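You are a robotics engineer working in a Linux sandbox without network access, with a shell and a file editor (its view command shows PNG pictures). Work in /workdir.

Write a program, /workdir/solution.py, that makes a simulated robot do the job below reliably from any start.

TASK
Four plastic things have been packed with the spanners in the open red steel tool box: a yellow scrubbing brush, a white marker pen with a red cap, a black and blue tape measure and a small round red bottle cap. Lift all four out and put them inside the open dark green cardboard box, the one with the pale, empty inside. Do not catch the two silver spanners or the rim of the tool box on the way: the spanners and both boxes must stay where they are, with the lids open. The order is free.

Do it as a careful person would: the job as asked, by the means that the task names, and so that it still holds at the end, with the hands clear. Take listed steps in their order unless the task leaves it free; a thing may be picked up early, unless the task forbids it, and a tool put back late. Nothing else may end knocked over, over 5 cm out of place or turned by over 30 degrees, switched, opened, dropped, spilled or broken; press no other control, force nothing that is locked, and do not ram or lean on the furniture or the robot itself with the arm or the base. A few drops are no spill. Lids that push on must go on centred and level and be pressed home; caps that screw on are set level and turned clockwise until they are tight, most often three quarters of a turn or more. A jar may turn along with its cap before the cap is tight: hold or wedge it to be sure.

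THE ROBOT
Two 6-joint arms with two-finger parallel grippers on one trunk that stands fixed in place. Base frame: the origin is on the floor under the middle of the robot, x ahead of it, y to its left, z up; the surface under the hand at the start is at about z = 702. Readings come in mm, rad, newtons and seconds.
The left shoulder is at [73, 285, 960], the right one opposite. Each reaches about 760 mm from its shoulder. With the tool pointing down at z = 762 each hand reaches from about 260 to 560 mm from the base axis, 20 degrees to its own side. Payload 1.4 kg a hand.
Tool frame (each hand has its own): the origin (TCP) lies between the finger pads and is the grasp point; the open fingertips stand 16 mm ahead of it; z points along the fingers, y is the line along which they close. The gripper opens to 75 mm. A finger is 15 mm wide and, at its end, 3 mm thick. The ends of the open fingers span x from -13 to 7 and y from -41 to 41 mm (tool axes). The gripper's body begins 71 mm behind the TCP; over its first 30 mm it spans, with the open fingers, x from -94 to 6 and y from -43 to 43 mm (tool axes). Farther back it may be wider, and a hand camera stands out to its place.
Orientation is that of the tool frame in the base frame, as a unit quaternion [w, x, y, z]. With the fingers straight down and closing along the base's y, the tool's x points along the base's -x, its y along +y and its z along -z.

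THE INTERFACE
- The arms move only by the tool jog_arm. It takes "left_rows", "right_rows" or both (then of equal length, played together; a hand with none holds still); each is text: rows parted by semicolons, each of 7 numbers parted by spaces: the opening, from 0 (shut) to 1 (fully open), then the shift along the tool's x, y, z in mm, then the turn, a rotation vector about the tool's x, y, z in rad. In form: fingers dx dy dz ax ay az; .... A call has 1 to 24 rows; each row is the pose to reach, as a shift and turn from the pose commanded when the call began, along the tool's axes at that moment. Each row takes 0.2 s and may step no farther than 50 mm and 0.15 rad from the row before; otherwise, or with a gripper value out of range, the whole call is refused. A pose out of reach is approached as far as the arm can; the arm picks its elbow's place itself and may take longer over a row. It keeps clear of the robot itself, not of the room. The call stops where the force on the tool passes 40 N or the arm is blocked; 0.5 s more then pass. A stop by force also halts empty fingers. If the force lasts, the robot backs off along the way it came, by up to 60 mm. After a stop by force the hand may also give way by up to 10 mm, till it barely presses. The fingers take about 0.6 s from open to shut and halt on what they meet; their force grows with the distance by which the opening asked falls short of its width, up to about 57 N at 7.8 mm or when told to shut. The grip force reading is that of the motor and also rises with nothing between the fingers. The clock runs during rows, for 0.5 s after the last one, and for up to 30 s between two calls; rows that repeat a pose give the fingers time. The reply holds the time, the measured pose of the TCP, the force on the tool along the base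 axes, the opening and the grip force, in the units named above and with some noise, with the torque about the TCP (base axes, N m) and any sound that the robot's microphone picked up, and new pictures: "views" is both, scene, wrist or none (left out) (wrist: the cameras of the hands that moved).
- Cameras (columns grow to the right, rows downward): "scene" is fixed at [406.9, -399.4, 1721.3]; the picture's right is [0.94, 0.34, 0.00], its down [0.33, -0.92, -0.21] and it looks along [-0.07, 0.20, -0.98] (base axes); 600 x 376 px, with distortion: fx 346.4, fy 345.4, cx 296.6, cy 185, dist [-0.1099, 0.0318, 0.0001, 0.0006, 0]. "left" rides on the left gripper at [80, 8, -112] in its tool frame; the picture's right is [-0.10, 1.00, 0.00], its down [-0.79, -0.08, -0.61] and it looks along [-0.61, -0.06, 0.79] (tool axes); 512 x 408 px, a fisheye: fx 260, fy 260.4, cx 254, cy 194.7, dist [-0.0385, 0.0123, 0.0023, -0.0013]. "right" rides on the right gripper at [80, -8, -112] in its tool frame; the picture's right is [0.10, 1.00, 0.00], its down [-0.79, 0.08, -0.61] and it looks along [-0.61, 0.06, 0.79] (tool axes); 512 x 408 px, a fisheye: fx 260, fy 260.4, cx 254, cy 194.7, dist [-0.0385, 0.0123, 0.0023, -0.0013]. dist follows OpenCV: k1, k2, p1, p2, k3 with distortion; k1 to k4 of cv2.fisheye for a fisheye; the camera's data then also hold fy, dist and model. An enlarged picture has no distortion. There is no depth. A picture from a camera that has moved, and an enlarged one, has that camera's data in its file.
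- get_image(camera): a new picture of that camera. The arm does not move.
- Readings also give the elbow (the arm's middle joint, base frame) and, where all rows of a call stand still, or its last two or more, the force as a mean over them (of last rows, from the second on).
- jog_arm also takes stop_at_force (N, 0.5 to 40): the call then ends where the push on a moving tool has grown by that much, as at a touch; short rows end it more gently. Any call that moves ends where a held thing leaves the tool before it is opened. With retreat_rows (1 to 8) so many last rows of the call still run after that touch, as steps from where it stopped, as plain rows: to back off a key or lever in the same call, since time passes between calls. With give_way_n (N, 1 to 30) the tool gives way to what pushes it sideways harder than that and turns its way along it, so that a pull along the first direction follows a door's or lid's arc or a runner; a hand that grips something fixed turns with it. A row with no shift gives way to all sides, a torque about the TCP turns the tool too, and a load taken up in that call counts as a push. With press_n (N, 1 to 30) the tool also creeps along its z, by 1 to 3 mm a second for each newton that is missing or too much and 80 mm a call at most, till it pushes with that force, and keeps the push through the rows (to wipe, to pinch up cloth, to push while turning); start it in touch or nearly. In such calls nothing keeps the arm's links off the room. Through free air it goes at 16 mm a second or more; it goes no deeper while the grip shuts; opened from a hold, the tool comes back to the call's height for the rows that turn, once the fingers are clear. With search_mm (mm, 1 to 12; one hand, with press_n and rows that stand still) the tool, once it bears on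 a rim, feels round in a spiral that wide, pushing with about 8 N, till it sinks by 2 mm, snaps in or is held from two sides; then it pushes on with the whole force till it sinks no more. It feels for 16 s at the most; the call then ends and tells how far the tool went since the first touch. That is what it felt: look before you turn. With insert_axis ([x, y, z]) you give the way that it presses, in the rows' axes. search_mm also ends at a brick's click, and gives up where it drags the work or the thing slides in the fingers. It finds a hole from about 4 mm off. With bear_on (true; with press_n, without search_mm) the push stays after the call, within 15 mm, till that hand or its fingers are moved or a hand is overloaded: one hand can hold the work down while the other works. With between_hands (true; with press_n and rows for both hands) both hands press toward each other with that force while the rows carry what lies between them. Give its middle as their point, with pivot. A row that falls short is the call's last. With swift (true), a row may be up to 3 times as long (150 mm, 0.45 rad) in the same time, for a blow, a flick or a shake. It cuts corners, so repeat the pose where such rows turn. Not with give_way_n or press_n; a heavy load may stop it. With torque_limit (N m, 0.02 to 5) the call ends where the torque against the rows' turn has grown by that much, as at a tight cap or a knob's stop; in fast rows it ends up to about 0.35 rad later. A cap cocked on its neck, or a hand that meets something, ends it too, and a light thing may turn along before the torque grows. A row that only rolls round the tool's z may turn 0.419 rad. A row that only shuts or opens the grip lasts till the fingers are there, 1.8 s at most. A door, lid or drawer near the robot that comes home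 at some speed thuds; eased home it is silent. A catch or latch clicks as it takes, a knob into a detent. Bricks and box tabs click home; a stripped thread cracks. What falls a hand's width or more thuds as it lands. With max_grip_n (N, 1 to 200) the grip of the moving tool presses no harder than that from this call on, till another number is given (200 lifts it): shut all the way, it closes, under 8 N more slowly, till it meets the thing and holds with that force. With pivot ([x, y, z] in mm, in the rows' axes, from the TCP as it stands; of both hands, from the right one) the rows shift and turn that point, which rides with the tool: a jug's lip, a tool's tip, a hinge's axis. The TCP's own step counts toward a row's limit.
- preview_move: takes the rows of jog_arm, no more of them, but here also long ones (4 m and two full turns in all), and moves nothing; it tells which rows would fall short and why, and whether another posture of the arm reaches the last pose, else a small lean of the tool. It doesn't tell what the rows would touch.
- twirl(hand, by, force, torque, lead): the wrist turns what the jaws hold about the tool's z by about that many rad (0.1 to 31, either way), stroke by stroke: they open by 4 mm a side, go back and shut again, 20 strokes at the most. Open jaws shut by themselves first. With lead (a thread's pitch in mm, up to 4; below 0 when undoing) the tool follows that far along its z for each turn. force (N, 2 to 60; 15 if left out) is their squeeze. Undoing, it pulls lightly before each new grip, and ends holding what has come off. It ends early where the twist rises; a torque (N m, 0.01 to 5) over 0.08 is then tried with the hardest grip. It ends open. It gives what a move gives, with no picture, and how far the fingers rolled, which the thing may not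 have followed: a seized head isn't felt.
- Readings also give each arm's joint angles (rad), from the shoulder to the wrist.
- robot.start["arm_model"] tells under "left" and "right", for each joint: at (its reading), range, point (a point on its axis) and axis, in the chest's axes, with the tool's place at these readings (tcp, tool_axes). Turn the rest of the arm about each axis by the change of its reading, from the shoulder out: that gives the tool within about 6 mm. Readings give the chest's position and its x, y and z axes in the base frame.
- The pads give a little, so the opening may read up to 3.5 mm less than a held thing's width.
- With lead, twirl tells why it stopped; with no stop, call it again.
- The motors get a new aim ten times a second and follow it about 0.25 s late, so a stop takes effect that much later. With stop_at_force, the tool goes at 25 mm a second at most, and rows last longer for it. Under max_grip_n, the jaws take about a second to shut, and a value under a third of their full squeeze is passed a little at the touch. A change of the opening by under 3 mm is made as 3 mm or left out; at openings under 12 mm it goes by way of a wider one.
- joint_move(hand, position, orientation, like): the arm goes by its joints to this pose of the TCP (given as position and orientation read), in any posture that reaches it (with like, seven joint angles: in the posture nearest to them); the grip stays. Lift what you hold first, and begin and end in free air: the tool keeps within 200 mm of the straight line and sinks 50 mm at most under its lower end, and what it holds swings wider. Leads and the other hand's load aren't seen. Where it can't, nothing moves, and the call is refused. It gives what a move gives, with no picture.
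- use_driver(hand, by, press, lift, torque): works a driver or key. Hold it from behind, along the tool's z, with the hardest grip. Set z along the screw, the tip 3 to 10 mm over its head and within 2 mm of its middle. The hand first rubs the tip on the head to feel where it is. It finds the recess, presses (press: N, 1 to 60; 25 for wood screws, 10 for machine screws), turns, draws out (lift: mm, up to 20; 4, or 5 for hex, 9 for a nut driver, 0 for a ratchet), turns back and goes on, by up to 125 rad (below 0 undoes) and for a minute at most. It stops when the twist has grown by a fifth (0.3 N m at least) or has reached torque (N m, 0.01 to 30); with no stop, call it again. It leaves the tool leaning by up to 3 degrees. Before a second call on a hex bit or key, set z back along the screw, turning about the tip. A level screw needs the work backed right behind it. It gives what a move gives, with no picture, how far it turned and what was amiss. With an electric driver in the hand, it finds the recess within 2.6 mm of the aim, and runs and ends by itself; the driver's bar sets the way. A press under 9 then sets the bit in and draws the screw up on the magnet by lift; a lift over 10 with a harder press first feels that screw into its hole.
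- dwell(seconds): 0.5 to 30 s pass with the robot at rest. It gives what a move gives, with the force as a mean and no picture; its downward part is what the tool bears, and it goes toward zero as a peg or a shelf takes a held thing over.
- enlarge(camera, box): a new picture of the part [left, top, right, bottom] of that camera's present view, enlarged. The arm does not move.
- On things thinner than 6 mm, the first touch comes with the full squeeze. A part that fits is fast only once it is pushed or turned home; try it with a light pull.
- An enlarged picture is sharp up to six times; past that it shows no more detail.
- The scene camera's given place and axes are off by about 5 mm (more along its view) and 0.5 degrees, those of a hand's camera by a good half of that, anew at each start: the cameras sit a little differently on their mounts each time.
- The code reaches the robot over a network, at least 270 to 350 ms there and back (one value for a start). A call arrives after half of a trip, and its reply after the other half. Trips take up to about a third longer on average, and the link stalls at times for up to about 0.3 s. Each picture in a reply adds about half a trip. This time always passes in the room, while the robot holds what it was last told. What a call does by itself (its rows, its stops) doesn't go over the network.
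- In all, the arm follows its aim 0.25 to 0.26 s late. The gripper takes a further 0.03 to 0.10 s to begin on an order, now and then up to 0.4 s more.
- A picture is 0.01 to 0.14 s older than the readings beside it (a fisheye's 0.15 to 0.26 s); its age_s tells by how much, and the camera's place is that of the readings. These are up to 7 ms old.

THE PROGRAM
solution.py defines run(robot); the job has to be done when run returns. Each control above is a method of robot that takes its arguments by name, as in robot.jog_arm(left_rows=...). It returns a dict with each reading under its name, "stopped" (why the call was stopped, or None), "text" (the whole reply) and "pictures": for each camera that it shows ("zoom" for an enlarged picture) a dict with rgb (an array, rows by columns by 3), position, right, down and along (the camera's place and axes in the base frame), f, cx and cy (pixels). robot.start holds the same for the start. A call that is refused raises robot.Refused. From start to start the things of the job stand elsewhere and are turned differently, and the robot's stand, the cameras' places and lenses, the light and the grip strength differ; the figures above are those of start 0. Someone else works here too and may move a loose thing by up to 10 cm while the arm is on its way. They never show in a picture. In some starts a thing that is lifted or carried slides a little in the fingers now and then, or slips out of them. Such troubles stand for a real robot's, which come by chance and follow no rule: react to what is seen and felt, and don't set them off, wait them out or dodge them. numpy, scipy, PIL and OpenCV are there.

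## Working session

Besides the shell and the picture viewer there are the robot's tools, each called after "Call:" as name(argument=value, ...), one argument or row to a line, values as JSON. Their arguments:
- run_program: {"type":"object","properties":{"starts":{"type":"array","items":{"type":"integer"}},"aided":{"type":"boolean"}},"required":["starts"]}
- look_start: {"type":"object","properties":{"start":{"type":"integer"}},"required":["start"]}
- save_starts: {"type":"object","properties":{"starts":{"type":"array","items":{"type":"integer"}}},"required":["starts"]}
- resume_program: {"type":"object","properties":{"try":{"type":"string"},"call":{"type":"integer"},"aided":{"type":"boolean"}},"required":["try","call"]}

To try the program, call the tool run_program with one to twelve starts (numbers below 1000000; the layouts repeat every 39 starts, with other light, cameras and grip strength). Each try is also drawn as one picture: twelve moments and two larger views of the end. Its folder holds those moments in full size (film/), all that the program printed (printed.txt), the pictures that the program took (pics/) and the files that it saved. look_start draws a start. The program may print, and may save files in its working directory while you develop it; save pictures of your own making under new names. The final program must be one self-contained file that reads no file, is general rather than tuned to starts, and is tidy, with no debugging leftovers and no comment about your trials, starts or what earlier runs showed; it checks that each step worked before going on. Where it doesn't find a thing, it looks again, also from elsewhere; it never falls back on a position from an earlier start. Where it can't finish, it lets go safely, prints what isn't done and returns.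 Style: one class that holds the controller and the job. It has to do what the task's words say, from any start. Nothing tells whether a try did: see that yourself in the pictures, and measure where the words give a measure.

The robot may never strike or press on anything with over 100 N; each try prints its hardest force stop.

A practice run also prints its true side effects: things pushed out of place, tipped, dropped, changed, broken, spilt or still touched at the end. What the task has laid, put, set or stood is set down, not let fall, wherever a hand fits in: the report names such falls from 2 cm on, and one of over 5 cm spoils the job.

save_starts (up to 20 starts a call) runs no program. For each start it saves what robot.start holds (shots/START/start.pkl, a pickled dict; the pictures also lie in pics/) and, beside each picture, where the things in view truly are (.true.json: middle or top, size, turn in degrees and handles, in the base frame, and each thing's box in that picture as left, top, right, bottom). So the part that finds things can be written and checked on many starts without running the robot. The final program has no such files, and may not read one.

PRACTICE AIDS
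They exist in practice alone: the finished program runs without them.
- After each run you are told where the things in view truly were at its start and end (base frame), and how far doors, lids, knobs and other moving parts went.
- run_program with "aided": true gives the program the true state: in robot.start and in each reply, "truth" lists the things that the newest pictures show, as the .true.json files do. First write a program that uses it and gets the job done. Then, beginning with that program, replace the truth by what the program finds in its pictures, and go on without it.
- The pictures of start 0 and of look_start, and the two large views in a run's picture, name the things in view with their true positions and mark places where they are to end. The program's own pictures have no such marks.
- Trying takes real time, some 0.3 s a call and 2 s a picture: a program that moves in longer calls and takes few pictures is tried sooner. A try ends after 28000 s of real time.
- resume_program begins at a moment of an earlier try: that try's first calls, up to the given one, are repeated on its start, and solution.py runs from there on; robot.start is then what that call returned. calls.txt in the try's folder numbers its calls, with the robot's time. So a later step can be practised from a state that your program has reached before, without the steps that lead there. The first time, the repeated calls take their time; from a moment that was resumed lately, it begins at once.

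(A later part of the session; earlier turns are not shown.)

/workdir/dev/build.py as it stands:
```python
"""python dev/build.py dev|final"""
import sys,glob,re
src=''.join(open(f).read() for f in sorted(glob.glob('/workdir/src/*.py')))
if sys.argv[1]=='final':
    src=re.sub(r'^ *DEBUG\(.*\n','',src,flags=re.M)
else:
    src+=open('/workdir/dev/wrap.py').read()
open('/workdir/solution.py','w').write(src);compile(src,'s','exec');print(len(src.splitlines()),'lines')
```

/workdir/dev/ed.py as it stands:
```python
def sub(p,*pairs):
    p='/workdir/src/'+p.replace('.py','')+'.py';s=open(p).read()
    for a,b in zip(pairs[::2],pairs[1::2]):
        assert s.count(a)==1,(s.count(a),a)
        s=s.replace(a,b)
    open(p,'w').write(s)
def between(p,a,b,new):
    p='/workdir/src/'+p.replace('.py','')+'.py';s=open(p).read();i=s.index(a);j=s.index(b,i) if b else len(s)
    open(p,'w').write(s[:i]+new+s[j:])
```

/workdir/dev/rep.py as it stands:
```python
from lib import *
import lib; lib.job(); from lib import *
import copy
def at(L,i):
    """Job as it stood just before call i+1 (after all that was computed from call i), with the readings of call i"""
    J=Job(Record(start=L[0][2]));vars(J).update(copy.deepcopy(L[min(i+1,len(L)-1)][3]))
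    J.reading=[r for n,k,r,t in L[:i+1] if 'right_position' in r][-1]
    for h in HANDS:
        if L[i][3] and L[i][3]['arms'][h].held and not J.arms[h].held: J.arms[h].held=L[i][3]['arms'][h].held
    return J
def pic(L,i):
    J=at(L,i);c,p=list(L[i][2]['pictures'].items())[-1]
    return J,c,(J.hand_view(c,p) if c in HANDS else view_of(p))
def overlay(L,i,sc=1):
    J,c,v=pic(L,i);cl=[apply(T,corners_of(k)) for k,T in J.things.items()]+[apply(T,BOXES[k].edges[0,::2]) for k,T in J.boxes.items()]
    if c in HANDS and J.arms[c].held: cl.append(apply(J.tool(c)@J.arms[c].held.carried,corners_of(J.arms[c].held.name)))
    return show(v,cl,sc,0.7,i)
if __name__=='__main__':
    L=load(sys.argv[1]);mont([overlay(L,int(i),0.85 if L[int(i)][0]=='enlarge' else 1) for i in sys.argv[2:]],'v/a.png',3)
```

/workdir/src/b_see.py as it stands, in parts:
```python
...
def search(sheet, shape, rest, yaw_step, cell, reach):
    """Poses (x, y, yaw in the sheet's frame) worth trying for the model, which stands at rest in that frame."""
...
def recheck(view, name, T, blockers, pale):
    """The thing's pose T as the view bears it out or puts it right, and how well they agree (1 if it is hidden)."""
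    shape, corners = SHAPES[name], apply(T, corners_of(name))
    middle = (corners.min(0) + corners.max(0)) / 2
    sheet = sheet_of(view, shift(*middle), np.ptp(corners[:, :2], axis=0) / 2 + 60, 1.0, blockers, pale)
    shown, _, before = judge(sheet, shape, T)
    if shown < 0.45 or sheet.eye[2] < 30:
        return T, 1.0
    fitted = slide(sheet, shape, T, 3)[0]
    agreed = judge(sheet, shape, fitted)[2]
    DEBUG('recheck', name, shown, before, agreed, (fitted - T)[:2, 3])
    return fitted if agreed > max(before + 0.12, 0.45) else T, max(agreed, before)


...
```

Call:
run_program(
  starts=[3904,3906,3907,3912,3913,3914,3915,3917,3919,3921,3923,3927],
)

```text
start 3904: the program ran to its end; ended at 311 s after 72 calls; force stops 0; side effects: none; picture: runs/021_start3904/film.png
truly, at the start (base frame, mm): scrubbing brush middle [610.0, -95.0, 747.0], turned -90.0 degrees; green brake pad box middle [399.0, -429.0, 737.0], turned -113.0 degrees; marker pen middle [490.0, -98.0, 714.0], turned -90.0 degrees; tape measure middle [379.0, -58.0, 738.0], turned -90.0 degrees; lid middle [380.0, -148.0, 716.0], turned -90.0 degrees; spanner middle [555.0, -61.0, 709.0], turned -90.0 degrees; spanner middle [440.0, -88.0, 708.0], turned -90.0 degrees; left tool box latch middle [360.0, -207.0, 764.0], turned to 0.0 degrees (shut 0.0, open 60.0); tool box lid middle [500.0, 88.0, 896.0], turned to 100.0 degrees (shut 0.0, open 100.0); green brake pad box lid middle [546.0, -495.0, 840.0], turned to 150.0 degrees (shut 0.0, open 150.0); fuel bottle cap middle [700.0, -300.0, 886.0], turned -90.0 degrees; red tool box middle [500.0, -78.0, 740.0], turned 0.0 degrees; right tool box latch middle [640.0, -207.0, 764.0], turned to 0.0 degrees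 (shut 0.0, open 60.0)
truly, at the end (base frame, mm): scrubbing brush middle [438.0, -437.0, 747.0], turned -118.0 degrees; green brake pad box middle [399.0, -429.0, 737.0], turned -113.0 degrees; marker pen middle [358.0, -392.0, 714.0], turned 67.0 degrees; tape measure middle [403.0, -373.0, 738.0], turned 65.0 degrees; lid middle [347.0, -492.0, 716.0], turned -104.0 degrees; spanner middle [555.0, -61.0, 709.0], turned -90.0 degrees; spanner middle [440.0, -88.0, 708.0], turned -90.0 degrees
truly, parts that move: left tool box latch turns from 0 (shut) to 60 (open) degrees: 0 at the start, 0 to 0 on the way, 0 at the end; tool box lid turns from 0 (shut) to 100 (open) degrees: 100 at the start, 100 to 100 on the way, 100 at the end; green brake pad box lid turns from 0 (shut) to 150 (open) degrees: 150 at the start, 149.9 to 150 on the way, 150 at the end; right tool box latch turns from 0 (shut) to 60 (open) degrees: 0 at the start, 0 to 0 on the way, 0 at the end
All four things are in the green box.

start 3906: the program ran to its end; ended at 324 s after 71 calls; force stops 0; side effects: none; picture: runs/021_start3906/film.png
truly, at the start (base frame, mm): scrubbing brush middle [608.0, 3.0, 747.0], turned -90.0 degrees; green brake pad box middle [386.0, -321.0, 737.0], turned -127.0 degrees; marker pen middle [488.0, 0.0, 714.0], turned -90.0 degrees; tape measure middle [377.0, 40.0, 738.0], turned -90.0 degrees; lid middle [378.0, -50.0, 716.0], turned -90.0 degrees; spanner middle [553.0, 37.0, 709.0], turned -90.0 degrees; spanner middle [438.0, 10.0, 708.0], turned -90.0 degrees; left tool box latch middle [358.0, -109.0, 764.0], turned to 0.0 degrees (shut 0.0, open 60.0); tool box lid middle [498.0, 186.0, 896.0], turned to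 100.0 degrees (shut 0.0, open 100.0); green brake pad box lid middle [515.0, -419.0, 840.0], turned to 150.0 degrees (shut 0.0, open 150.0); red tool box middle [498.0, 20.0, 740.0], turned 0.0 degrees; fuel bottle cap middle [650.0, -300.0, 886.0], turned -90.0 degrees; crimper anvil middle [569.0, 694.0, 819.0], slid to -0.0 (shut 0.0, open 11.0); right tool box latch middle [638.0, -109.0, 764.0], turned to 0.0 degrees (shut 0.0, open 60.0); rubber mallet middle [444.0, 653.0, 732.0], turned -126.0 degrees; crimper jaws middle [533.0, 689.0, 728.0], turned to -0.0 degrees (shut 0.0, open 6.0)
truly, at the end (base frame, mm): scrubbing brush middle [413.0, -346.0, 747.0], turned -132.0 degrees; green brake pad box middle [386.0, -321.0, 737.0], turned -127.0 degrees; marker pen middle [351.0, -272.0, 713.0], turned -125.0 degrees; tape measure middle [395.0, -275.0, 738.0], turned -129.0 degrees; lid middle [315.0, -362.0, 716.0], turned -110.0 degrees; spanner middle [553.0, 37.0, 709.0], turned -90.0 degrees; spanner middle [438.0, 10.0, 708.0], turned -90.0 degrees; green brake pad box lid middle [515.0, -419.0, 840.0], turned to 150.0 degrees (shut 0.0, open 150.0)
truly, parts that move: left tool box latch turns from 0 (shut) to 60 (open) degrees: 0 at the start, 0 to 0 on the way, 0 at the end; tool box lid turns from 0 (shut) to 100 (open) degrees: 100 at the start, 100 to 100 on the way, 100 at the end; green brake pad box lid turns from 0 (shut) to 150 (open) degrees: 150 at the start, 150 to 150 on the way, 150 at the end; crimper anvil slides from 0 (shut) to 11 (open) mm: -0 at the start, -0 to -0 on the way, -0 at the end; right tool box latch turns from 0 (shut) to 60 (open) degrees: 0 at the start, 0 to 0 on the way, 0 at the end; crimper jaws turns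 from 0 (shut) to 6 (open) degrees: -0 at the start, -0 to -0 on the way, -0 at the end; parts scale tare button slides from 0 (shut) to 2 (open) mm: -0 at the start, -0 to -0 on the way, -0 at the end
All four things are in the green box.

start 3907: the program ran to its end; ended at 321 s after 75 calls; force stops 0; side effects: none; picture: runs/021_start3907/film.png
truly, at the start (base frame, mm): scrubbing brush middle [653.0, 3.0, 747.0], turned -90.0 degrees; green brake pad box middle [470.0, -353.0, 737.0], turned 82.0 degrees; marker pen middle [533.0, 0.0, 714.0], turned -90.0 degrees; tape measure middle [422.0, 40.0, 738.0], turned -90.0 degrees; lid middle [423.0, -50.0, 716.0], turned -90.0 degrees; spanner middle [598.0, 37.0, 709.0], turned -90.0 degrees; spanner middle [483.0, 10.0, 708.0], turned -90.0 degrees; green brake pad box lid middle [311.0, -330.0, 840.0], turned to 150.0 degrees (shut 0.0, open 150.0); left tool box latch middle [403.0, -109.0, 764.0], turned to 0.0 degrees (shut 0.0, open 60.0); tool box lid middle [543.0, 186.0, 896.0], turned to 100.0 degrees (shut 0.0, open 100.0); red tool box middle [543.0, 20.0, 740.0], turned 0.0 degrees; fuel bottle cap middle [650.0, -300.0, 886.0], turned -90.0 degrees; fuel bottle middle [650.0, -300.0, 797.0], turned -90.0 degrees
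truly, at the end (base frame, mm): scrubbing brush middle [433.0, -340.0, 747.0], turned -92.0 degrees; green brake pad box middle [470.0, -353.0, 737.0], turned 82.0 degrees; marker pen middle [522.0, -348.0, 713.0], turned 83.0 degrees; tape measure middle [492.0, -308.0, 738.0], turned -93.0 degrees; lid middle [479.0, -428.0, 716.0], turned -89.0 degrees; spanner middle [598.0, 37.0, 709.0], turned -90.0 degrees; spanner middle [483.0, 10.0, 708.0], turned -90.0 degrees; green brake pad box lid middle [310.0, -330.0, 840.0], turned to 150.0 degrees (shut 0.0, open 150.0)
truly, parts that move: green brake pad box lid turns from 0 (shut) to 150 (open) degrees: 150 at the start, 150 to 150 on the way, 150 at the end; left tool box latch turns from 0 (shut) to 60 (open) degrees: 0 at the start, 0 to 0 on the way, 0 at the end; tool box lid turns from 0 (shut) to 100 (open) degrees: 100 at the start, 100 to 100 on the way, 100 at the end; right tool box latch turns from 0 (shut) to 60 (open) degrees: 0 at the start, 0 to 0 on the way, 0 at the end; parts scale tare button slides from 0 (shut) to 2 (open) mm: -0 at the start, -0 to -0 on the way, -0 at the end
All four things are in the green box.

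start 3912: the program ran to its end; ended at 304 s after 68 calls; force stops 0; side effects: none; picture: runs/021_start3912/film.png
truly, at the start (base frame, mm): scrubbing brush middle [610.0, -121.0, 747.0], turned -90.0 degrees; green brake pad box middle [535.0, -321.0, 737.0], turned -178.0 degrees; marker pen middle [490.0, -124.0, 714.0], turned -90.0 degrees; tape measure middle [379.0, -84.0, 738.0], turned -90.0 degrees; lid middle [380.0, -174.0, 716.0], turned -90.0 degrees; spanner middle [555.0, -87.0, 709.0], turned -90.0 degrees; spanner middle [440.0, -114.0, 708.0], turned -90.0 degrees; left tool box latch middle [360.0, -233.0, 764.0], turned to 0.0 degrees (shut 0.0, open 60.0); tool box lid middle [500.0, 62.0, 896.0], turned to 100.0 degrees (shut 0.0, open 100.0); red tool box middle [500.0, -104.0, 740.0], turned 0.0 degrees; green brake pad box lid middle [538.0, -482.0, 840.0], turned to 150.0 degrees (shut 0.0, open 150.0); right tool box latch middle [640.0, -233.0, 764.0], turned to 0.0 degrees (shut 0.0, open 60.0); fuel bottle cap middle [700.0, -350.0, 886.0], turned -90.0 degrees; spark plugs carton middle [665.0, 225.0, 729.0], turned -99.0 degrees; fuel bottle middle [700.0, -350.0, 797.0], turned -90.0 degrees
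truly, at the end (base frame, mm): scrubbing brush middle [528.0, -355.0, 747.0], turned 176.0 degrees; green brake pad box middle [535.0, -321.0, 737.0], turned -178.0 degrees; marker pen middle [555.0, -274.0, 714.0], turned -3.0 degrees; tape measure middle [557.0, -307.0, 738.0], turned 174.0 degrees; lid middle [462.0, -291.0, 716.0], turned -175.0 degrees; spanner middle [555.0, -87.0, 709.0], turned -90.0 degrees; spanner middle [440.0, -114.0, 708.0], turned -90.0 degrees
truly, parts that move: left tool box latch turns from 0 (shut) to 60 (open) degrees: 0 at the start, 0 to 0 on the way, 0 at the end; tool box lid turns from 0 (shut) to 100 (open) degrees: 100 at the start, 100 to 100 on the way, 100 at the end; green brake pad box lid turns from 0 (shut) to 150 (open) degrees: 150 at the start, 150 to 150 on the way, 150 at the end; right tool box latch turns from 0 (shut) to 60 (open) degrees: 0 at the start, 0 to 0 on the way, 0 at the end; parts scale tare button slides from 0 (shut) to 2 (open) mm: -0 at the start, -0 to -0 on the way, -0 at the end
All four things are in the green box.

start 3913: the program ran to its end; ended at 367 s after 83 calls; force stops 0; side effects: none; picture: runs/021_start3913/film.png
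truly, at the start (base frame, mm): scrubbing brush middle [560.0, -105.0, 747.0], turned -90.0 degrees; green brake pad box middle [316.0, -397.0, 737.0], turned -106.0 degrees; marker pen middle [440.0, -108.0, 714.0], turned -90.0 degrees; tape measure middle [329.0, -68.0, 738.0], turned -90.0 degrees; lid middle [330.0, -158.0, 716.0], turned -90.0 degrees; spanner middle [505.0, -71.0, 709.0], turned -90.0 degrees; spanner middle [390.0, -98.0, 708.0], turned -90.0 degrees; tool box lid middle [450.0, 78.0, 896.0], turned to 100.0 degrees (shut 0.0, open 100.0); left tool box latch middle [310.0, -217.0, 764.0], turned to 0.0 degrees (shut 0.0, open 60.0); green brake pad box lid middle [471.0, -443.0, 840.0], turned to 150.0 degrees (shut 0.0, open 150.0); red tool box middle [450.0, -88.0, 740.0], turned 0.0 degrees; right tool box latch middle [590.0, -217.0, 764.0], turned to 0.0 degrees (shut 0.0, open 60.0); fuel bottle cap middle [650.0, -350.0, 886.0], turned -90.0 degrees; fuel bottle middle [650.0, -350.0, 797.0], turned -90.0 degrees
truly, at the end (base frame, mm): scrubbing brush middle [290.0, -390.0, 747.0], turned -98.0 degrees; green brake pad box middle [317.0, -397.0, 737.0], turned -106.0 degrees; marker pen middle [371.0, -392.0, 714.0], turned -109.0 degrees; tape measure middle [343.0, -361.0, 738.0], turned -99.0 degrees; lid middle [319.0, -476.0, 716.0], turned -99.0 degrees; spanner middle [505.0, -71.0, 709.0], turned -90.0 degrees; spanner middle [390.0, -98.0, 708.0], turned -90.0 degrees; green brake pad box lid middle [472.0, -443.0, 840.0], turned to 150.0 degrees (shut 0.0, open 150.0)
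truly, parts that move: tool box lid turns from 0 (shut) to 100 (open) degrees: 100 at the start, 100 to 100 on the way, 100 at the end; left tool box latch turns from 0 (shut) to 60 (open) degrees: 0 at the start, 0 to 0 on the way, 0 at the end; green brake pad box lid turns from 0 (shut) to 150 (open) degrees: 150 at the start, 150 to 150 on the way, 150 at the end; right tool box latch turns from 0 (shut) to 60 (open) degrees: 0 at the start, 0 to 0 on the way, 0 at the end; parts scale tare button slides from 0 (shut) to 2 (open) mm: -0 at the start, -0 to -0 on the way, -0 at the end
Trouble: the right hand does not get to the brush
All four things are in the green box.

start 3914: the program ran to its end; ended at 356 s after 81 calls; force stops 0; side effects: none; picture: runs/021_start3914/film.png
truly, at the start (base frame, mm): scrubbing brush middle [560.0, -82.0, 747.0], turned -90.0 degrees; green brake pad box middle [385.0, -351.0, 737.0], turned -71.0 degrees; marker pen middle [440.0, -85.0, 714.0], turned -90.0 degrees; tape measure middle [329.0, -45.0, 738.0], turned -90.0 degrees; lid middle [330.0, -135.0, 716.0], turned -90.0 degrees; spanner middle [505.0, -48.0, 709.0], turned -90.0 degrees; spanner middle [390.0, -75.0, 708.0], turned -90.0 degrees; left tool box latch middle [310.0, -194.0, 764.0], turned to 0.0 degrees (shut 0.0, open 60.0); tool box lid middle [450.0, 101.0, 896.0], turned to 100.0 degrees (shut 0.0, open 100.0); green brake pad box lid middle [538.0, -301.0, 840.0], turned to 150.0 degrees (shut 0.0, open 150.0); red tool box middle [450.0, -65.0, 740.0], turned 0.0 degrees; right tool box latch middle [590.0, -194.0, 764.0], turned to 0.0 degrees (shut 0.0, open 60.0); fuel bottle cap middle [650.0, -350.0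, 886.0], turned -90.0 degrees; spark plugs carton middle [615.0, 225.0, 729.0], turned -99.0 degrees; fuel bottle middle [650.0, -350.0, 797.0], turned -90.0 degrees
truly, at the end (base frame, mm): scrubbing brush middle [417.0, -344.0, 747.0], turned -76.0 degrees; green brake pad box middle [385.0, -351.0, 737.0], turned -71.0 degrees; marker pen middle [335.0, -386.0, 713.0], turned -73.0 degrees; tape measure middle [363.0, -357.0, 738.0], turned 102.0 degrees; lid middle [339.0, -286.0, 716.0], turned 124.0 degrees; spanner middle [505.0, -48.0, 709.0], turned -90.0 degrees; spanner middle [390.0, -75.0, 708.0], turned -90.0 degrees
truly, parts that move: left tool box latch turns from 0 (shut) to 60 (open) degrees: 0 at the start, 0 to 0 on the way, 0 at the end; tool box lid turns from 0 (shut) to 100 (open) degrees: 100 at the start, 100 to 100 on the way, 100 at the end; green brake pad box lid turns from 0 (shut) to 150 (open) degrees: 150 at the start, 150 to 150 on the way, 150 at the end; right tool box latch turns from 0 (shut) to 60 (open) degrees: 0 at the start, 0 to 0 on the way, 0 at the end
Trouble: the brush is not where it was
All four things are in the green box.

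start 3915: the program ran to its end; ended at 361 s after 83 calls; force stops 0; side effects: none; picture: runs/021_start3915/film.png
truly, at the start (base frame, mm): scrubbing brush middle [610.0, -33.0, 747.0], turned -90.0 degrees; green brake pad box middle [419.0, -390.0, 737.0], turned -149.0 degrees; marker pen middle [490.0, -36.0, 714.0], turned -90.0 degrees; tape measure middle [379.0, 4.0, 738.0], turned -90.0 degrees; lid middle [380.0, -86.0, 716.0], turned -90.0 degrees; spanner middle [555.0, 1.0, 709.0], turned -90.0 degrees; spanner middle [440.0, -26.0, 708.0], turned -90.0 degrees; left tool box latch middle [360.0, -145.0, 764.0], turned to 0.0 degrees (shut 0.0, open 60.0); tool box lid middle [500.0, 150.0, 896.0], turned to 100.0 degrees (shut 0.0, open 100.0); green brake pad box lid middle [502.0, -529.0, 840.0], turned to 150.0 degrees (shut 0.0, open 150.0); red tool box middle [500.0, -16.0, 740.0], turned 0.0 degrees; right tool box latch middle [640.0, -145.0, 764.0], turned to 0.0 degrees (shut 0.0, open 60.0); fuel bottle cap middle [700.0, -300.0, 886.0], turned -90.0 degrees; fuel bottle middle [700.0, -300.0, 797.0], turned -90.0 degrees
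truly, at the end (base frame, mm): scrubbing brush middle [446.0, -416.0, 747.0], turned -150.0 degrees; green brake pad box middle [419.0, -390.0, 737.0], turned -149.0 degrees; marker pen middle [439.0, -367.0, 715.0], turned -154.0 degrees; tape measure middle [354.0, -403.0, 738.0], turned 95.0 degrees; lid middle [423.0, -329.0, 716.0], turned 143.0 degrees; spanner middle [555.0, 1.0, 709.0], turned -90.0 degrees; spanner middle [440.0, -26.0, 708.0], turned -90.0 degrees; green brake pad box lid middle [502.0, -529.0, 840.0], turned to 150.0 degrees (shut 0.0, open 150.0)
truly, parts that move: left tool box latch turns from 0 (shut) to 60 (open) degrees: 0 at the start, 0 to 0 on the way, 0 at the end; tool box lid turns from 0 (shut) to 100 (open) degrees: 100 at the start, 100 to 100 on the way, 100 at the end; green brake pad box lid turns from 0 (shut) to 150 (open) degrees: 150 at the start, 150 to 150 on the way, 150 at the end; right tool box latch turns from 0 (shut) to 60 (open) degrees: 0 at the start, 0 to 0 on the way, 0 at the end
Trouble: the right arm was stopped: stopped in row 6 (right hand): the held thing left the tool; the commanded pose is now the measured one
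All four things are in the green box.

start 3917: the program ran to its end; ended at 306 s after 68 calls; force stops 0; side effects: none; picture: runs/021_start3917/film.png
truly, at the start (base frame, mm): scrubbing brush middle [560.0, -72.0, 747.0], turned -90.0 degrees; green brake pad box middle [466.0, -320.0, 737.0], turned -141.0 degrees; marker pen middle [440.0, -75.0, 714.0], turned -90.0 degrees; tape measure middle [329.0, -35.0, 738.0], turned -90.0 degrees; lid middle [330.0, -125.0, 716.0], turned -90.0 degrees; spanner middle [505.0, -38.0, 709.0], turned -90.0 degrees; spanner middle [390.0, -65.0, 708.0], turned -90.0 degrees; tool box lid middle [450.0, 111.0, 896.0], turned to 100.0 degrees (shut 0.0, open 100.0); left tool box latch middle [310.0, -184.0, 764.0], turned to 0.0 degrees (shut 0.0, open 60.0); green brake pad box lid middle [565.0, -447.0, 840.0], turned to 150.0 degrees (shut 0.0, open 150.0); fuel bottle cap middle [650.0, -300.0, 886.0], turned -90.0 degrees; red tool box middle [450.0, -55.0, 740.0], turned 0.0 degrees; right tool box latch middle [590.0, -184.0, 764.0], turned to 0.0 degrees (shut 0.0, open 60.0); fuel bottle middle [650.0, -300.0, 797.0], turned -90.0 degrees
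truly, at the end (base frame, mm): scrubbing brush middle [482.0, -357.0, 747.0], turned -147.0 degrees; green brake pad box middle [466.0, -320.0, 737.0], turned -141.0 degrees; marker pen middle [437.0, -328.0, 714.0], turned -145.0 degrees; tape measure middle [496.0, -260.0, 738.0], turned 131.0 degrees; lid middle [416.0, -297.0, 716.0], turned 136.0 degrees; spanner middle [505.0, -38.0, 709.0], turned -90.0 degrees; spanner middle [390.0, -65.0, 708.0], turned -90.0 degrees
truly, parts that move: tool box lid turns from 0 (shut) to 100 (open) degrees: 100 at the start, 100 to 100 on the way, 100 at the end; left tool box latch turns from 0 (shut) to 60 (open) degrees: 0 at the start, 0 to 0 on the way, 0 at the end; green brake pad box lid turns from 0 (shut) to 150 (open) degrees: 150 at the start, 150 to 150 on the way, 150 at the end; right tool box latch turns from 0 (shut) to 60 (open) degrees: 0 at the start, 0 to 0 on the way, 0 at the end; parts scale tare button slides from 0 (shut) to 2 (open) mm: -0 at the start, -0 to -0 on the way, -0 at the end
All four things are in the green box.

start 3919: the program ran to its end; ended at 320 s after 74 calls; force stops 0; side effects: none; picture: runs/021_start3919/film.png
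truly, at the start (base frame, mm): scrubbing brush middle [610.0, -73.0, 747.0], turned -90.0 degrees; green brake pad box middle [348.0, -358.0, 737.0], turned -88.0 degrees; marker pen middle [490.0, -76.0, 714.0], turned -90.0 degrees; tape measure middle [379.0, -36.0, 738.0], turned -90.0 degrees; lid middle [380.0, -126.0, 716.0], turned -90.0 degrees; spanner middle [555.0, -39.0, 709.0], turned -90.0 degrees; spanner middle [440.0, -66.0, 708.0], turned -90.0 degrees; left tool box latch middle [360.0, -185.0, 764.0], turned to 0.0 degrees (shut 0.0, open 60.0); green brake pad box lid middle [509.0, -355.0, 840.0], turned to 150.0 degrees (shut 0.0, open 150.0); tool box lid middle [500.0, 110.0, 896.0], turned to 100.0 degrees (shut 0.0, open 100.0); red tool box middle [500.0, -56.0, 740.0], turned 0.0 degrees; right tool box latch middle [640.0, -185.0, 764.0], turned to 0.0 degrees (shut 0.0, open 60.0); fuel bottle cap middle [700.0, -300.0, 886.0], turned -90.0 degrees; fuel bottle middle [700.0, -300.0, 797.0], turned -90.0 degrees; spark plugs carton middle [665.0, 275.0, 729.0], turned -99.0 degrees
truly, at the end (base frame, mm): scrubbing brush middle [378.0, -357.0, 747.0], turned -88.0 degrees; green brake pad box middle [348.0, -358.0, 737.0], turned -88.0 degrees; marker pen middle [304.0, -340.0, 713.0], turned 87.0 degrees; tape measure middle [333.0, -315.0, 738.0], turned 85.0 degrees; lid middle [320.0, -435.0, 716.0], turned -71.0 degrees; spanner middle [555.0, -39.0, 709.0], turned -90.0 degrees; spanner middle [440.0, -66.0, 708.0], turned -90.0 degrees
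truly, parts that move: left tool box latch turns from 0 (shut) to 60 (open) degrees: 0 at the start, 0 to 0 on the way, 0 at the end; green brake pad box lid turns from 0 (shut) to 150 (open) degrees: 150 at the start, 150 to 150 on the way, 150 at the end; tool box lid turns from 0 (shut) to 100 (open) degrees: 100 at the start, 100 to 100 on the way, 100 at the end; right tool box latch turns from 0 (shut) to 60 (open) degrees: 0 at the start, 0 to 0 on the way, 0 at the end
All four things are in the green box.

start 3921: the program ran to its end; ended at 303 s after 70 calls; force stops 0; side effects: none; picture: runs/021_start3921/film.png
truly, at the start (base frame, mm): scrubbing brush middle [560.0, -147.0, 747.0], turned -90.0 degrees; green brake pad box middle [371.0, -413.0, 737.0], turned -114.0 degrees; marker pen middle [440.0, -150.0, 714.0], turned -90.0 degrees; tape measure middle [329.0, -110.0, 738.0], turned -90.0 degrees; lid middle [330.0, -200.0, 716.0], turned -90.0 degrees; spanner middle [505.0, -113.0, 709.0], turned -90.0 degrees; spanner middle [390.0, -140.0, 708.0], turned -90.0 degrees; left tool box latch middle [310.0, -259.0, 764.0], turned to 0.0 degrees (shut 0.0, open 60.0); green brake pad box lid middle [518.0, -481.0, 840.0], turned to 150.0 degrees (shut 0.0, open 150.0); tool box lid middle [450.0, 36.0, 896.0], turned to 100.0 degrees (shut 0.0, open 100.0); red tool box middle [450.0, -130.0, 740.0], turned 0.0 degrees; spark plugs carton middle [615.0, 275.0, 729.0], turned -99.0 degrees; right tool box latch middle [590.0, -259.0, 764.0], turned to 0.0 degrees (shut 0.0, open 60.0); fuel bottle cap middle [650.0, -300.0, 886.0], turned -90.0 degrees; fuel bottle middle [650.0, -300.0, 797.0], turned -90.0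 degrees; crimper anvil middle [568.0, 694.0, 819.0], slid to -0.0 (shut 0.0, open 11.0)
truly, at the end (base frame, mm): scrubbing brush middle [343.0, -400.0, 747.0], turned -110.0 degrees; green brake pad box middle [371.0, -413.0, 737.0], turned -114.0 degrees; marker pen middle [426.0, -415.0, 715.0], turned -110.0 degrees; tape measure middle [400.0, -380.0, 738.0], turned -106.0 degrees; lid middle [365.0, -495.0, 716.0], turned -97.0 degrees; spanner middle [505.0, -113.0, 709.0], turned -90.0 degrees; spanner middle [390.0, -140.0, 708.0], turned -90.0 degrees; left tool box latch middle [310.0, -259.0, 764.0], turned to 0.0 degrees (shut 0.0, open 60.0); green brake pad box lid middle [517.0, -480.0, 840.0], turned to 150.0 degrees (shut 0.0, open 150.0)
truly, parts that move: left tool box latch turns from 0 (shut) to 60 (open) degrees: 0 at the start, 0 to 0 on the way, 0 at the end; green brake pad box lid turns from 0 (shut) to 150 (open) degrees: 150 at the start, 150 to 150 on the way, 150 at the end; tool box lid turns from 0 (shut) to 100 (open) degrees: 100 at the start, 100 to 100 on the way, 100 at the end; right tool box latch turns from 0 (shut) to 60 (open) degrees: 0 at the start, 0 to 0 on the way, 0 at the end; crimper anvil slides from 0 (shut) to 11 (open) mm: -0 at the start, -0 to -0 on the way, -0 at the end; parts scale tare button slides from 0 (shut) to 2 (open) mm: -0 at the start, -0 to -0 on the way, -0 at the end
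All four things are in the green box.

start 3923: the program ran to its end; ended at 315 s after 73 calls; force stops 0; side effects: none; picture: runs/021_start3923/film.png
truly, at the start (base frame, mm): scrubbing brush middle [510.0, -145.0, 747.0], turned -90.0 degrees; green brake pad box middle [388.0, -477.0, 737.0], turned -104.0 degrees; marker pen middle [390.0, -148.0, 714.0], turned -90.0 degrees; tape measure middle [279.0, -108.0, 738.0], turned -90.0 degrees; lid middle [280.0, -198.0, 716.0], turned -90.0 degrees; spanner middle [455.0, -111.0, 709.0], turned -90.0 degrees; spanner middle [340.0, -138.0, 708.0], turned -90.0 degrees; tool box lid middle [400.0, 38.0, 896.0], turned to 100.0 degrees (shut 0.0, open 100.0); left tool box latch middle [260.0, -257.0, 764.0], turned to 0.0 degrees (shut 0.0, open 60.0); green brake pad box lid middle [545.0, -516.0, 840.0], turned to 150.0 degrees (shut 0.0, open 150.0); red tool box middle [400.0, -128.0, 740.0], turned 0.0 degrees; fuel bottle cap middle [600.0, -300.0, 886.0], turned -90.0 degrees; right tool box latch middle [540.0, -257.0, 764.0], turned to 0.0 degrees (shut 0.0, open 60.0); fuel bottle middle [600.0, -300.0, 797.0], turned -90.0 degrees; hose clips carton middle [565.0, -605.0, 737.0], turned -76.0 degrees; funnel middle [620.0, -440.0, 752.0], turned -90.0 degrees
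truly, at the end (base frame, mm): scrubbing brush middle [358.0, -471.0, 747.0], turned -101.0 degrees; green brake pad box middle [388.0, -477.0, 737.0], turned -103.0 degrees; marker pen middle [448.0, -467.0, 713.0], turned 78.0 degrees; tape measure middle [416.0, -439.0, 738.0], turned -102.0 degrees; lid middle [398.0, -558.0, 716.0], turned -91.0 degrees; spanner middle [455.0, -111.0, 709.0], turned -90.0 degrees; spanner middle [340.0, -138.0, 708.0], turned -90.0 degrees; left tool box latch middle [260.0, -257.0, 764.0], turned to 0.0 degrees (shut 0.0, open 60.0)
truly, parts that move: tool box lid turns from 0 (shut) to 100 (open) degrees: 100 at the start, 100 to 100 on the way, 100 at the end; left tool box latch turns from 0 (shut) to 60 (open) degrees: 0 at the start, 0 to 0 on the way, 0 at the end; green brake pad box lid turns from 0 (shut) to 150 (open) degrees: 150 at the start, 150 to 150 on the way, 150 at the end; right tool box latch turns from 0 (shut) to 60 (open) degrees: 0 at the start, 0 to 0 on the way, 0 at the end; parts scale tare button slides from 0 (shut) to 2 (open) mm: -0 at the start, -0 to -0 on the way, -0 at the end
All four things are in the green box.

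start 3927: the program ran to its end; ended at 317 s after 73 calls; force stops 0; side effects: none; picture: runs/021_start3927/film.png
truly, at the start (base frame, mm): scrubbing brush middle [650.0, 3.0, 747.0], turned -90.0 degrees; green brake pad box middle [472.0, -361.0, 737.0], turned 87.0 degrees; marker pen middle [530.0, 0.0, 714.0], turned -90.0 degrees; tape measure middle [419.0, 40.0, 738.0], turned -90.0 degrees; lid middle [420.0, -50.0, 716.0], turned -90.0 degrees; spanner middle [595.0, 37.0, 709.0], turned -90.0 degrees; spanner middle [480.0, 10.0, 708.0], turned -90.0 degrees; green brake pad box lid middle [311.0, -352.0, 840.0], turned to 150.0 degrees (shut 0.0, open 150.0); left tool box latch middle [400.0, -109.0, 764.0], turned to 0.0 degrees (shut 0.0, open 60.0); fuel bottle cap middle [650.0, -300.0, 886.0], turned -90.0 degrees; tool box lid middle [540.0, 186.0, 896.0], turned to 100.0 degrees (shut 0.0, open 100.0); fuel bottle middle [650.0, -300.0, 797.0], turned -90.0 degrees; red tool box middle [540.0, 20.0, 740.0], turned 0.0 degrees; right tool box latch middle [680.0, -109.0, 764.0], turned to 0.0 degrees (shut 0.0, open 60.0); crimper anvil middle [569.0, 694.0, 819.0], slid to -0.0 (shut 0.0, open 11.0); rubber mallet middle [444.0, 653.0, 732.0], turned -126.0 degrees
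truly, at the end (base frame, mm): scrubbing brush middle [435.0, -359.0, 747.0], turned 87.0 degrees; green brake pad box middle [471.0, -361.0, 737.0], turned 87.0 degrees; marker pen middle [516.0, -385.0, 715.0], turned -93.0 degrees; tape measure middle [483.0, -412.0, 738.0], turned -94.0 degrees; lid middle [498.0, -285.0, 716.0], turned 92.0 degrees; spanner middle [595.0, 37.0, 709.0], turned -90.0 degrees; spanner middle [480.0, 10.0, 708.0], turned -90.0 degrees; green brake pad box lid middle [310.0, -352.0, 840.0], turned to 150.0 degrees (shut 0.0, open 150.0)
truly, parts that move: green brake pad box lid turns from 0 (shut) to 150 (open) degrees: 150 at the start, 149.9 to 150 on the way, 150 at the end; left tool box latch turns from 0 (shut) to 60 (open) degrees: 0 at the start, 0 to 0 on the way, 0 at the end; tool box lid turns from 0 (shut) to 100 (open) degrees: 100 at the start, 100 to 100 on the way, 100 at the end; right tool box latch turns from 0 (shut) to 60 (open) degrees: 0 at the start, 0 to 0 on the way, 0 at the end; crimper anvil slides from 0 (shut) to 11 (open) mm: -0 at the start, -0 to -0 on the way, -0 at the end; crimper jaws turns from 0 (shut) to 6 (open) degrees: -0 at the start, -0 to -0 on the way, -0 at the end; parts scale tare button slides from 0 (shut) to 2 (open) mm: -0 at the start, -0 to -0 on the way, -0 at the end
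All four things are in the green box.
```

```bash
cd /workdir; ./py dev/odd.py 021 | cut -c1-200 | head -70; cat dev/lastpic.py; ./py dev/lastpic.py $(cd runs; ls -d 021_*) 
```

```text
3904 5:MmarkR3/10 23:MtapeR1/5 39:MbottR4/10 55:MbrusR2/8 real 1155 cpu 175
3906 5:MmarkR4/11 22:MtapeR1/4 38:MbottR4/10 53:MbrusR2/9 real 1198 cpu 189
3907 5:MmarkR4/11 24:MtapeR1/5 40:MbottR3/10 57:MbrusR3/15 real 1190 cpu 181
3912 5:MmarkR4/14 22:MtapeR1/5 38:MbottR3/11 53:MbrusR2/11 real 1174 cpu 184
3913 6:MmarkR4/12 25:MtapeR1/4 41:MbottR4/11 57:MbrusR1/9 62:!right hand does not get to the brush 67:MbrusR9/22 77:put brush [ 7 -1  2] real 1275 cpu 205
3914 5:MmarkR3/11 24:MtapeR1/4 39:MbottR4/11 55:MbrusR5/11 59:!brush is not where it was 64:MbrusR5/11 real 1266 cpu 199
3915 5:MmarkR4/7 13:!right  row 6 (right hand): the held thing left the tool; the 17:MmarkR4/7 34:MtapeR1/8 50:MbottR4/10 66:MbrusR2/13 real 1287 cpu 213
3917 5:MmarkR3/4 22:MtapeR1/7 37:MbottR4/11 52:MbrusR1/12 real 1141 cpu 178
3919 5:MmarkR5/10 23:MtapeR1/5 33:put tape [-1  1 11] 39:MbottR4/11 56:MbrusR2/10 67:put brush [ 8 -1  2] real 1189 cpu 184
3921 5:MmarkR4/11 22:MtapeR1/4 38:MbottR4/11 54:MbrusR1/8 real 1183 cpu 180
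3923 6:MmarkR3/11 24:MtapeR1/4 40:MbottR4/11 57:MbrusR1/7 real 1173 cpu 175
3927 5:MmarkR4/9 23:MtapeR1/4 39:MbottR4/10 56:MbrusR4/14 real 1152 cpu 176
"""last zoom of the green box (with believed poses) for several runs"""
from rep import *
ims=[]
for r in sys.argv[1:]:
    L=load(r);idx=[i for i,e in enumerate(L) if e[0]=='get_image' and e[1]['camera']=='scene'][-1]+1
    J,c,v=pic(L,idx);ims.append(show(v,[],0.85,0.7,r))
mont(ims,'v/a.png',3)
```

View /workdir/v/a.png

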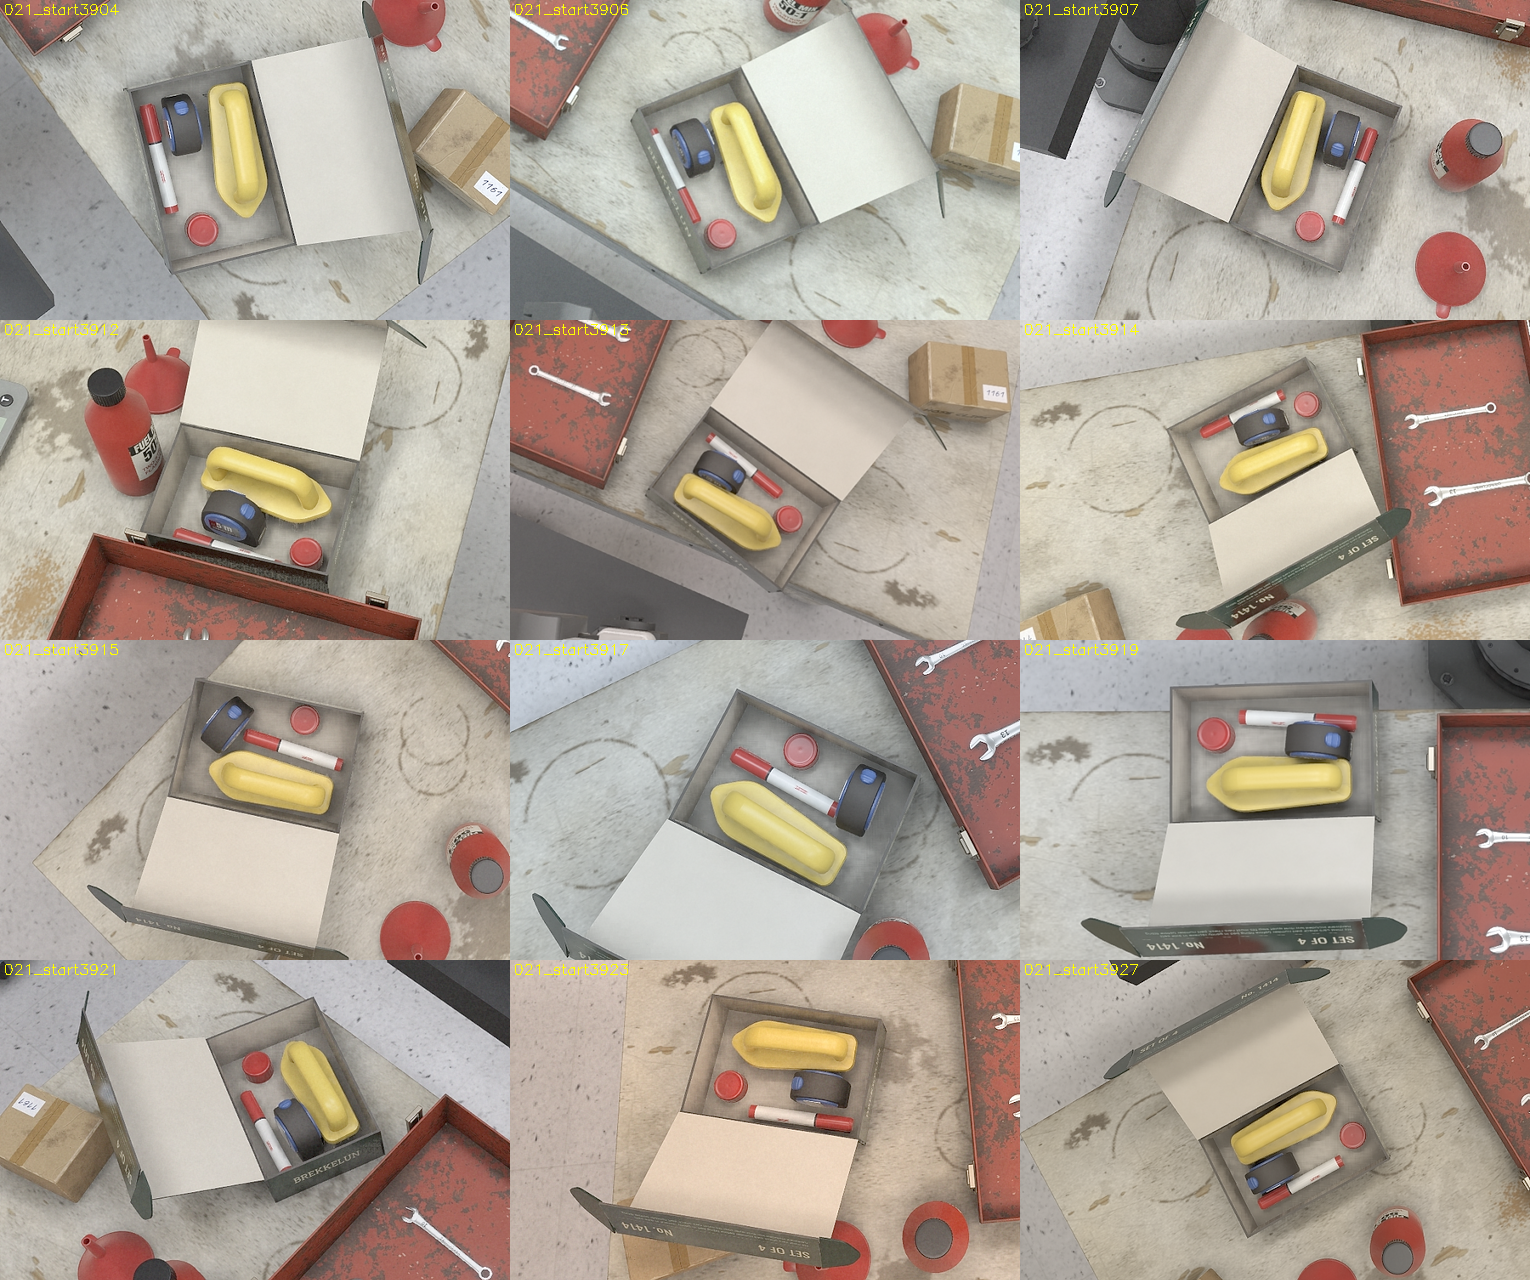

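```bash
cd /workdir; grep -n -e '^\[5[5-9]' -e '^\[6[0-9]' -e '^\[7[0-9]' runs/021_start3913/debug.txt | grep -v -e ' map ' -e spanner | cut -c1-170
```

```text
77:[57 275s] recheck brush 1.0 0.98 0.98 [-0.2  0.1]
80:[57 275s] recheck marker pen 0.79 0.92 0.92 [0. 0.]
81:[57 275s] recheck tape measure 1.0 0.8 0.85 [-2.1 -0.9]
82:[57 275s] recheck bottle cap 1.0 0.85 0.87 [0.  1.1]
83:[57 275s] move brush right 1.25 8.64 width 26 to [ 291.  -375.8  705. ]
84:[59 294s] register 478 [-0.  -1.3 -1.5]
85:[59 294s] recheck brush 0.9 0.92 0.94 [-1.1  0.1]
86:[60 297s] register 483 [ 0.2 -0.7 -0.7]
87:[60 297s] recheck brush 0.99 -0.4 0.26 [17.9 -3.6]
88:[62 301s] PRINT Trouble: the right hand does not get to the brush
89:[62 301s] 
92:[67 311s] recheck brush 1.0 -0.46 0.08 [17.9 -3.6]
95:[67 311s] recheck marker pen 0.79 0.92 0.92 [0. 0.]
96:[67 311s] recheck tape measure 1.0 0.8 0.84 [-1.9 -0.7]
97:[67 311s] recheck bottle cap 1.0 0.85 0.88 [0.1 0.8]
98:[67 311s] found brush steel [ 612.4 -107.5  705. ] -89.49 1.0
99:[67 311s] move brush right 9.43 22.09 width 26 to [ 290.1 -378.3  705. ]
100:[69 333s] register 360 [-1.8  2.1  0.6]
101:[69 333s] recheck brush 0.77 0.98 0.99 [ 0.3 -1.9]
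102:[70 335s] register 444 [-0.5  2.  -0.8]
103:[70 335s] recheck brush 0.63 0.98 0.99 [-0.6 -0.1]
104:[72 340s] grip brush 24.4 [-0.5 -1.5  0.1]
105:[74 347s] box [-0.1  2.8  0.9] 0.92
106:[74 347s] load [ 4.1 -4.5 -1.2  0.1  0.8] 0.96
107:[74 347s] landing [ 0.8  9.  -0.8] [26.  26.1 18.2 11.   8.4]
108:[75 350s] box [ 0.2 -0.6 -0.5] 0.96
109:[75 350s] load [ 0.8 -1.2 -1.6 -0.1  0.2] 0.96
110:[75 350s] landing [ 0.9  7.6 -1.6] [22.  21.6 16.1 11.5  9.1]
111:[75 350s] straight down True
112:[77 355s] put brush [ 6.7 -1.3  2.3] [-0.9, 0.1, 3.7] 23.3
```

```bash
cd /workdir; cat > dev/t_alarm.py <<'EOF'
import glob,re,sys,numpy as np
rows=[]
for f in sorted(glob.glob('/workdir/runs/01[678]_*/debug.txt')+glob.glob('/workdir/runs/02*/debug.txt')):
    lines=open(f).read().splitlines();target=None;hand=None
    for k,l in enumerate(lines):
        m=re.match(r'\[(\d+) \d+s\] (.*)',l)
        if not m: continue
        c,t=int(m[1]),m[2]
        mm=re.match(r'(move|drag) (.*?) (right|left)',t)
        if mm: target=mm[2]
        if t.startswith(('register','box')): hand=c
        mm=re.match(r'recheck (\D*) ([-\d.]+) ([-\d.]+) ([-\d.]+) \[(.*)\]',t)
        if mm and hand==c:
            d=np.linalg.norm([float(x) for x in mm[5].split()])
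            nxt=next((x for x in lines[k:] if re.search(r'\] (grip|PRINT)',x)),'')
            rows.append((f.split('/')[-2],c,mm[1],mm[1]==target,float(mm[2]),float(mm[3]),float(mm[4]),round(d,1),nxt[:70]))
print(len(rows),sum(r[3] for r in rows))
for tg in (True,False):
    print('target',tg)
    for r in sorted(rows,key=lambda r:r[5]):
        if r[3]==tg and r[5]<(0.35 if tg else 0.0): print(' ',*r)
EOF
./py dev/t_alarm.py | cut -c1-170
```

```text
729 400
target True
  016_start2062 10 marker pen True 1.0 -0.95 -0.63 16.3 [10 79s] PRINT Trouble: the marker pen is not where it was
  021_start3913 60 brush True 0.99 -0.4 0.26 18.3 [62 301s] PRINT Trouble: the right hand does not get to the brush
  016_start2061 11 marker pen True 0.5 -0.29 -0.18 7.6 [11 90s] PRINT Trouble: the marker pen is not where it was
  016_start2061 29 marker pen True 0.58 -0.22 -0.13 8.4 [32 216s] grip marker pen 16.0 [ 0.4  2.2 -1.7]
  016_start2061 20 marker pen True 0.57 -0.19 -0.12 7.0 [20 144s] PRINT Trouble: the marker pen is not where it was
  018_start2061 75 bottle cap True 0.54 -0.17 0.01 9.2 [77 380s] grip bottle cap 38.7 [-0.6  0.7 -1.1]
  018_start2061 11 marker pen True 0.58 -0.15 -0.09 10.0 [14 91s] grip marker pen 15.8 [ 2.4 -0.5 -1.5]
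  018_start111 20 marker pen True 0.52 -0.13 -0.09 0.7 [23 169s] grip marker pen 15.9 [ 1.1 -1.   1.2]
  016_start2046 83 brush True 0.7 -0.09 0.39 16.4 [87 418s] grip brush 0.9 [-1.3 -0.  -0.2]
  021_start3914 59 brush True 1.0 0.1 0.47 18.9 [59 292s] PRINT Trouble: the brush is not where it was
  018_start2046 64 bottle cap True 1.0 0.15 0.36 9.8 [68 362s] grip bottle cap 21.2 [ 1.1  0.1 -0.4]
  018_start75 11 marker pen True 1.0 0.18 0.22 2.2 [14 79s] grip marker pen 15.9 [ 0.1  2.5 -1. ]
  016_start75 11 marker pen True 1.0 0.21 0.25 1.5 [15 99s] grip marker pen 15.9 [-0.2  0.6 -1.2]
  018_start2044 30 marker pen True 0.67 0.21 0.3 2.5 [32 185s] grip marker pen 15.7 [-0.9  1.  -1.4]
  018_start41 10 marker pen True 0.59 0.21 0.37 3.1 [13 91s] grip marker pen 16.0 [-1.2 -1.   0.5]
  017_start41 10 marker pen True 0.51 0.23 0.42 2.6 [12 92s] grip marker pen 16.0 [ 0.5  1.1 -1.1]
  016_start50 10 marker pen True 0.58 0.24 0.34 2.7 [13 84s] grip marker pen 16.0 [-1.1 -1.8  0.7]
  018_start2046 65 bottle cap True 1.0 0.24 0.34 6.2 [68 362s] grip bottle cap 21.2 [ 1.1  0.1 -0.4]
  021_start3913 11 marker pen True 1.0 0.26 0.3 0.9 [14 110s] grip marker pen 19.3 [-1.7 -1.5 -1.1]
  016_start2060 61 bottle cap True 1.0 0.31 0.38 6.7 [63 281s] grip bottle cap 40.3 [ 0.  -1.6 -0.8]
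  018_start2046 78 bottle cap True 1.0 0.32 0.36 4.7 [80 416s] grip bottle cap 21.2 [-1.2  0.4 -1.7]
  018_start2046 77 bottle cap True 1.01 0.33 0.55 9.5 [80 416s] grip bottle cap 21.2 [-1.2  0.4 -1.7]
target False
```

```bash
cd /workdir; cat > /tmp/e3.py <<'EOF'
from ed import *
sub('b_see', """    return fitted if agreed > max(before + 0.12, 0.45) else T, max(agreed, before)
""", """    if agreed > max(before + 0.12, 0.45):
        return fitted, agreed
    return T, -1.0 if agreed > before + 0.3 else max(agreed, before)     # far better, yet poor: it lies farther off
""")
EOF
./py /tmp/e3.py; python dev/build.py dev
```

```text
1954 lines
```

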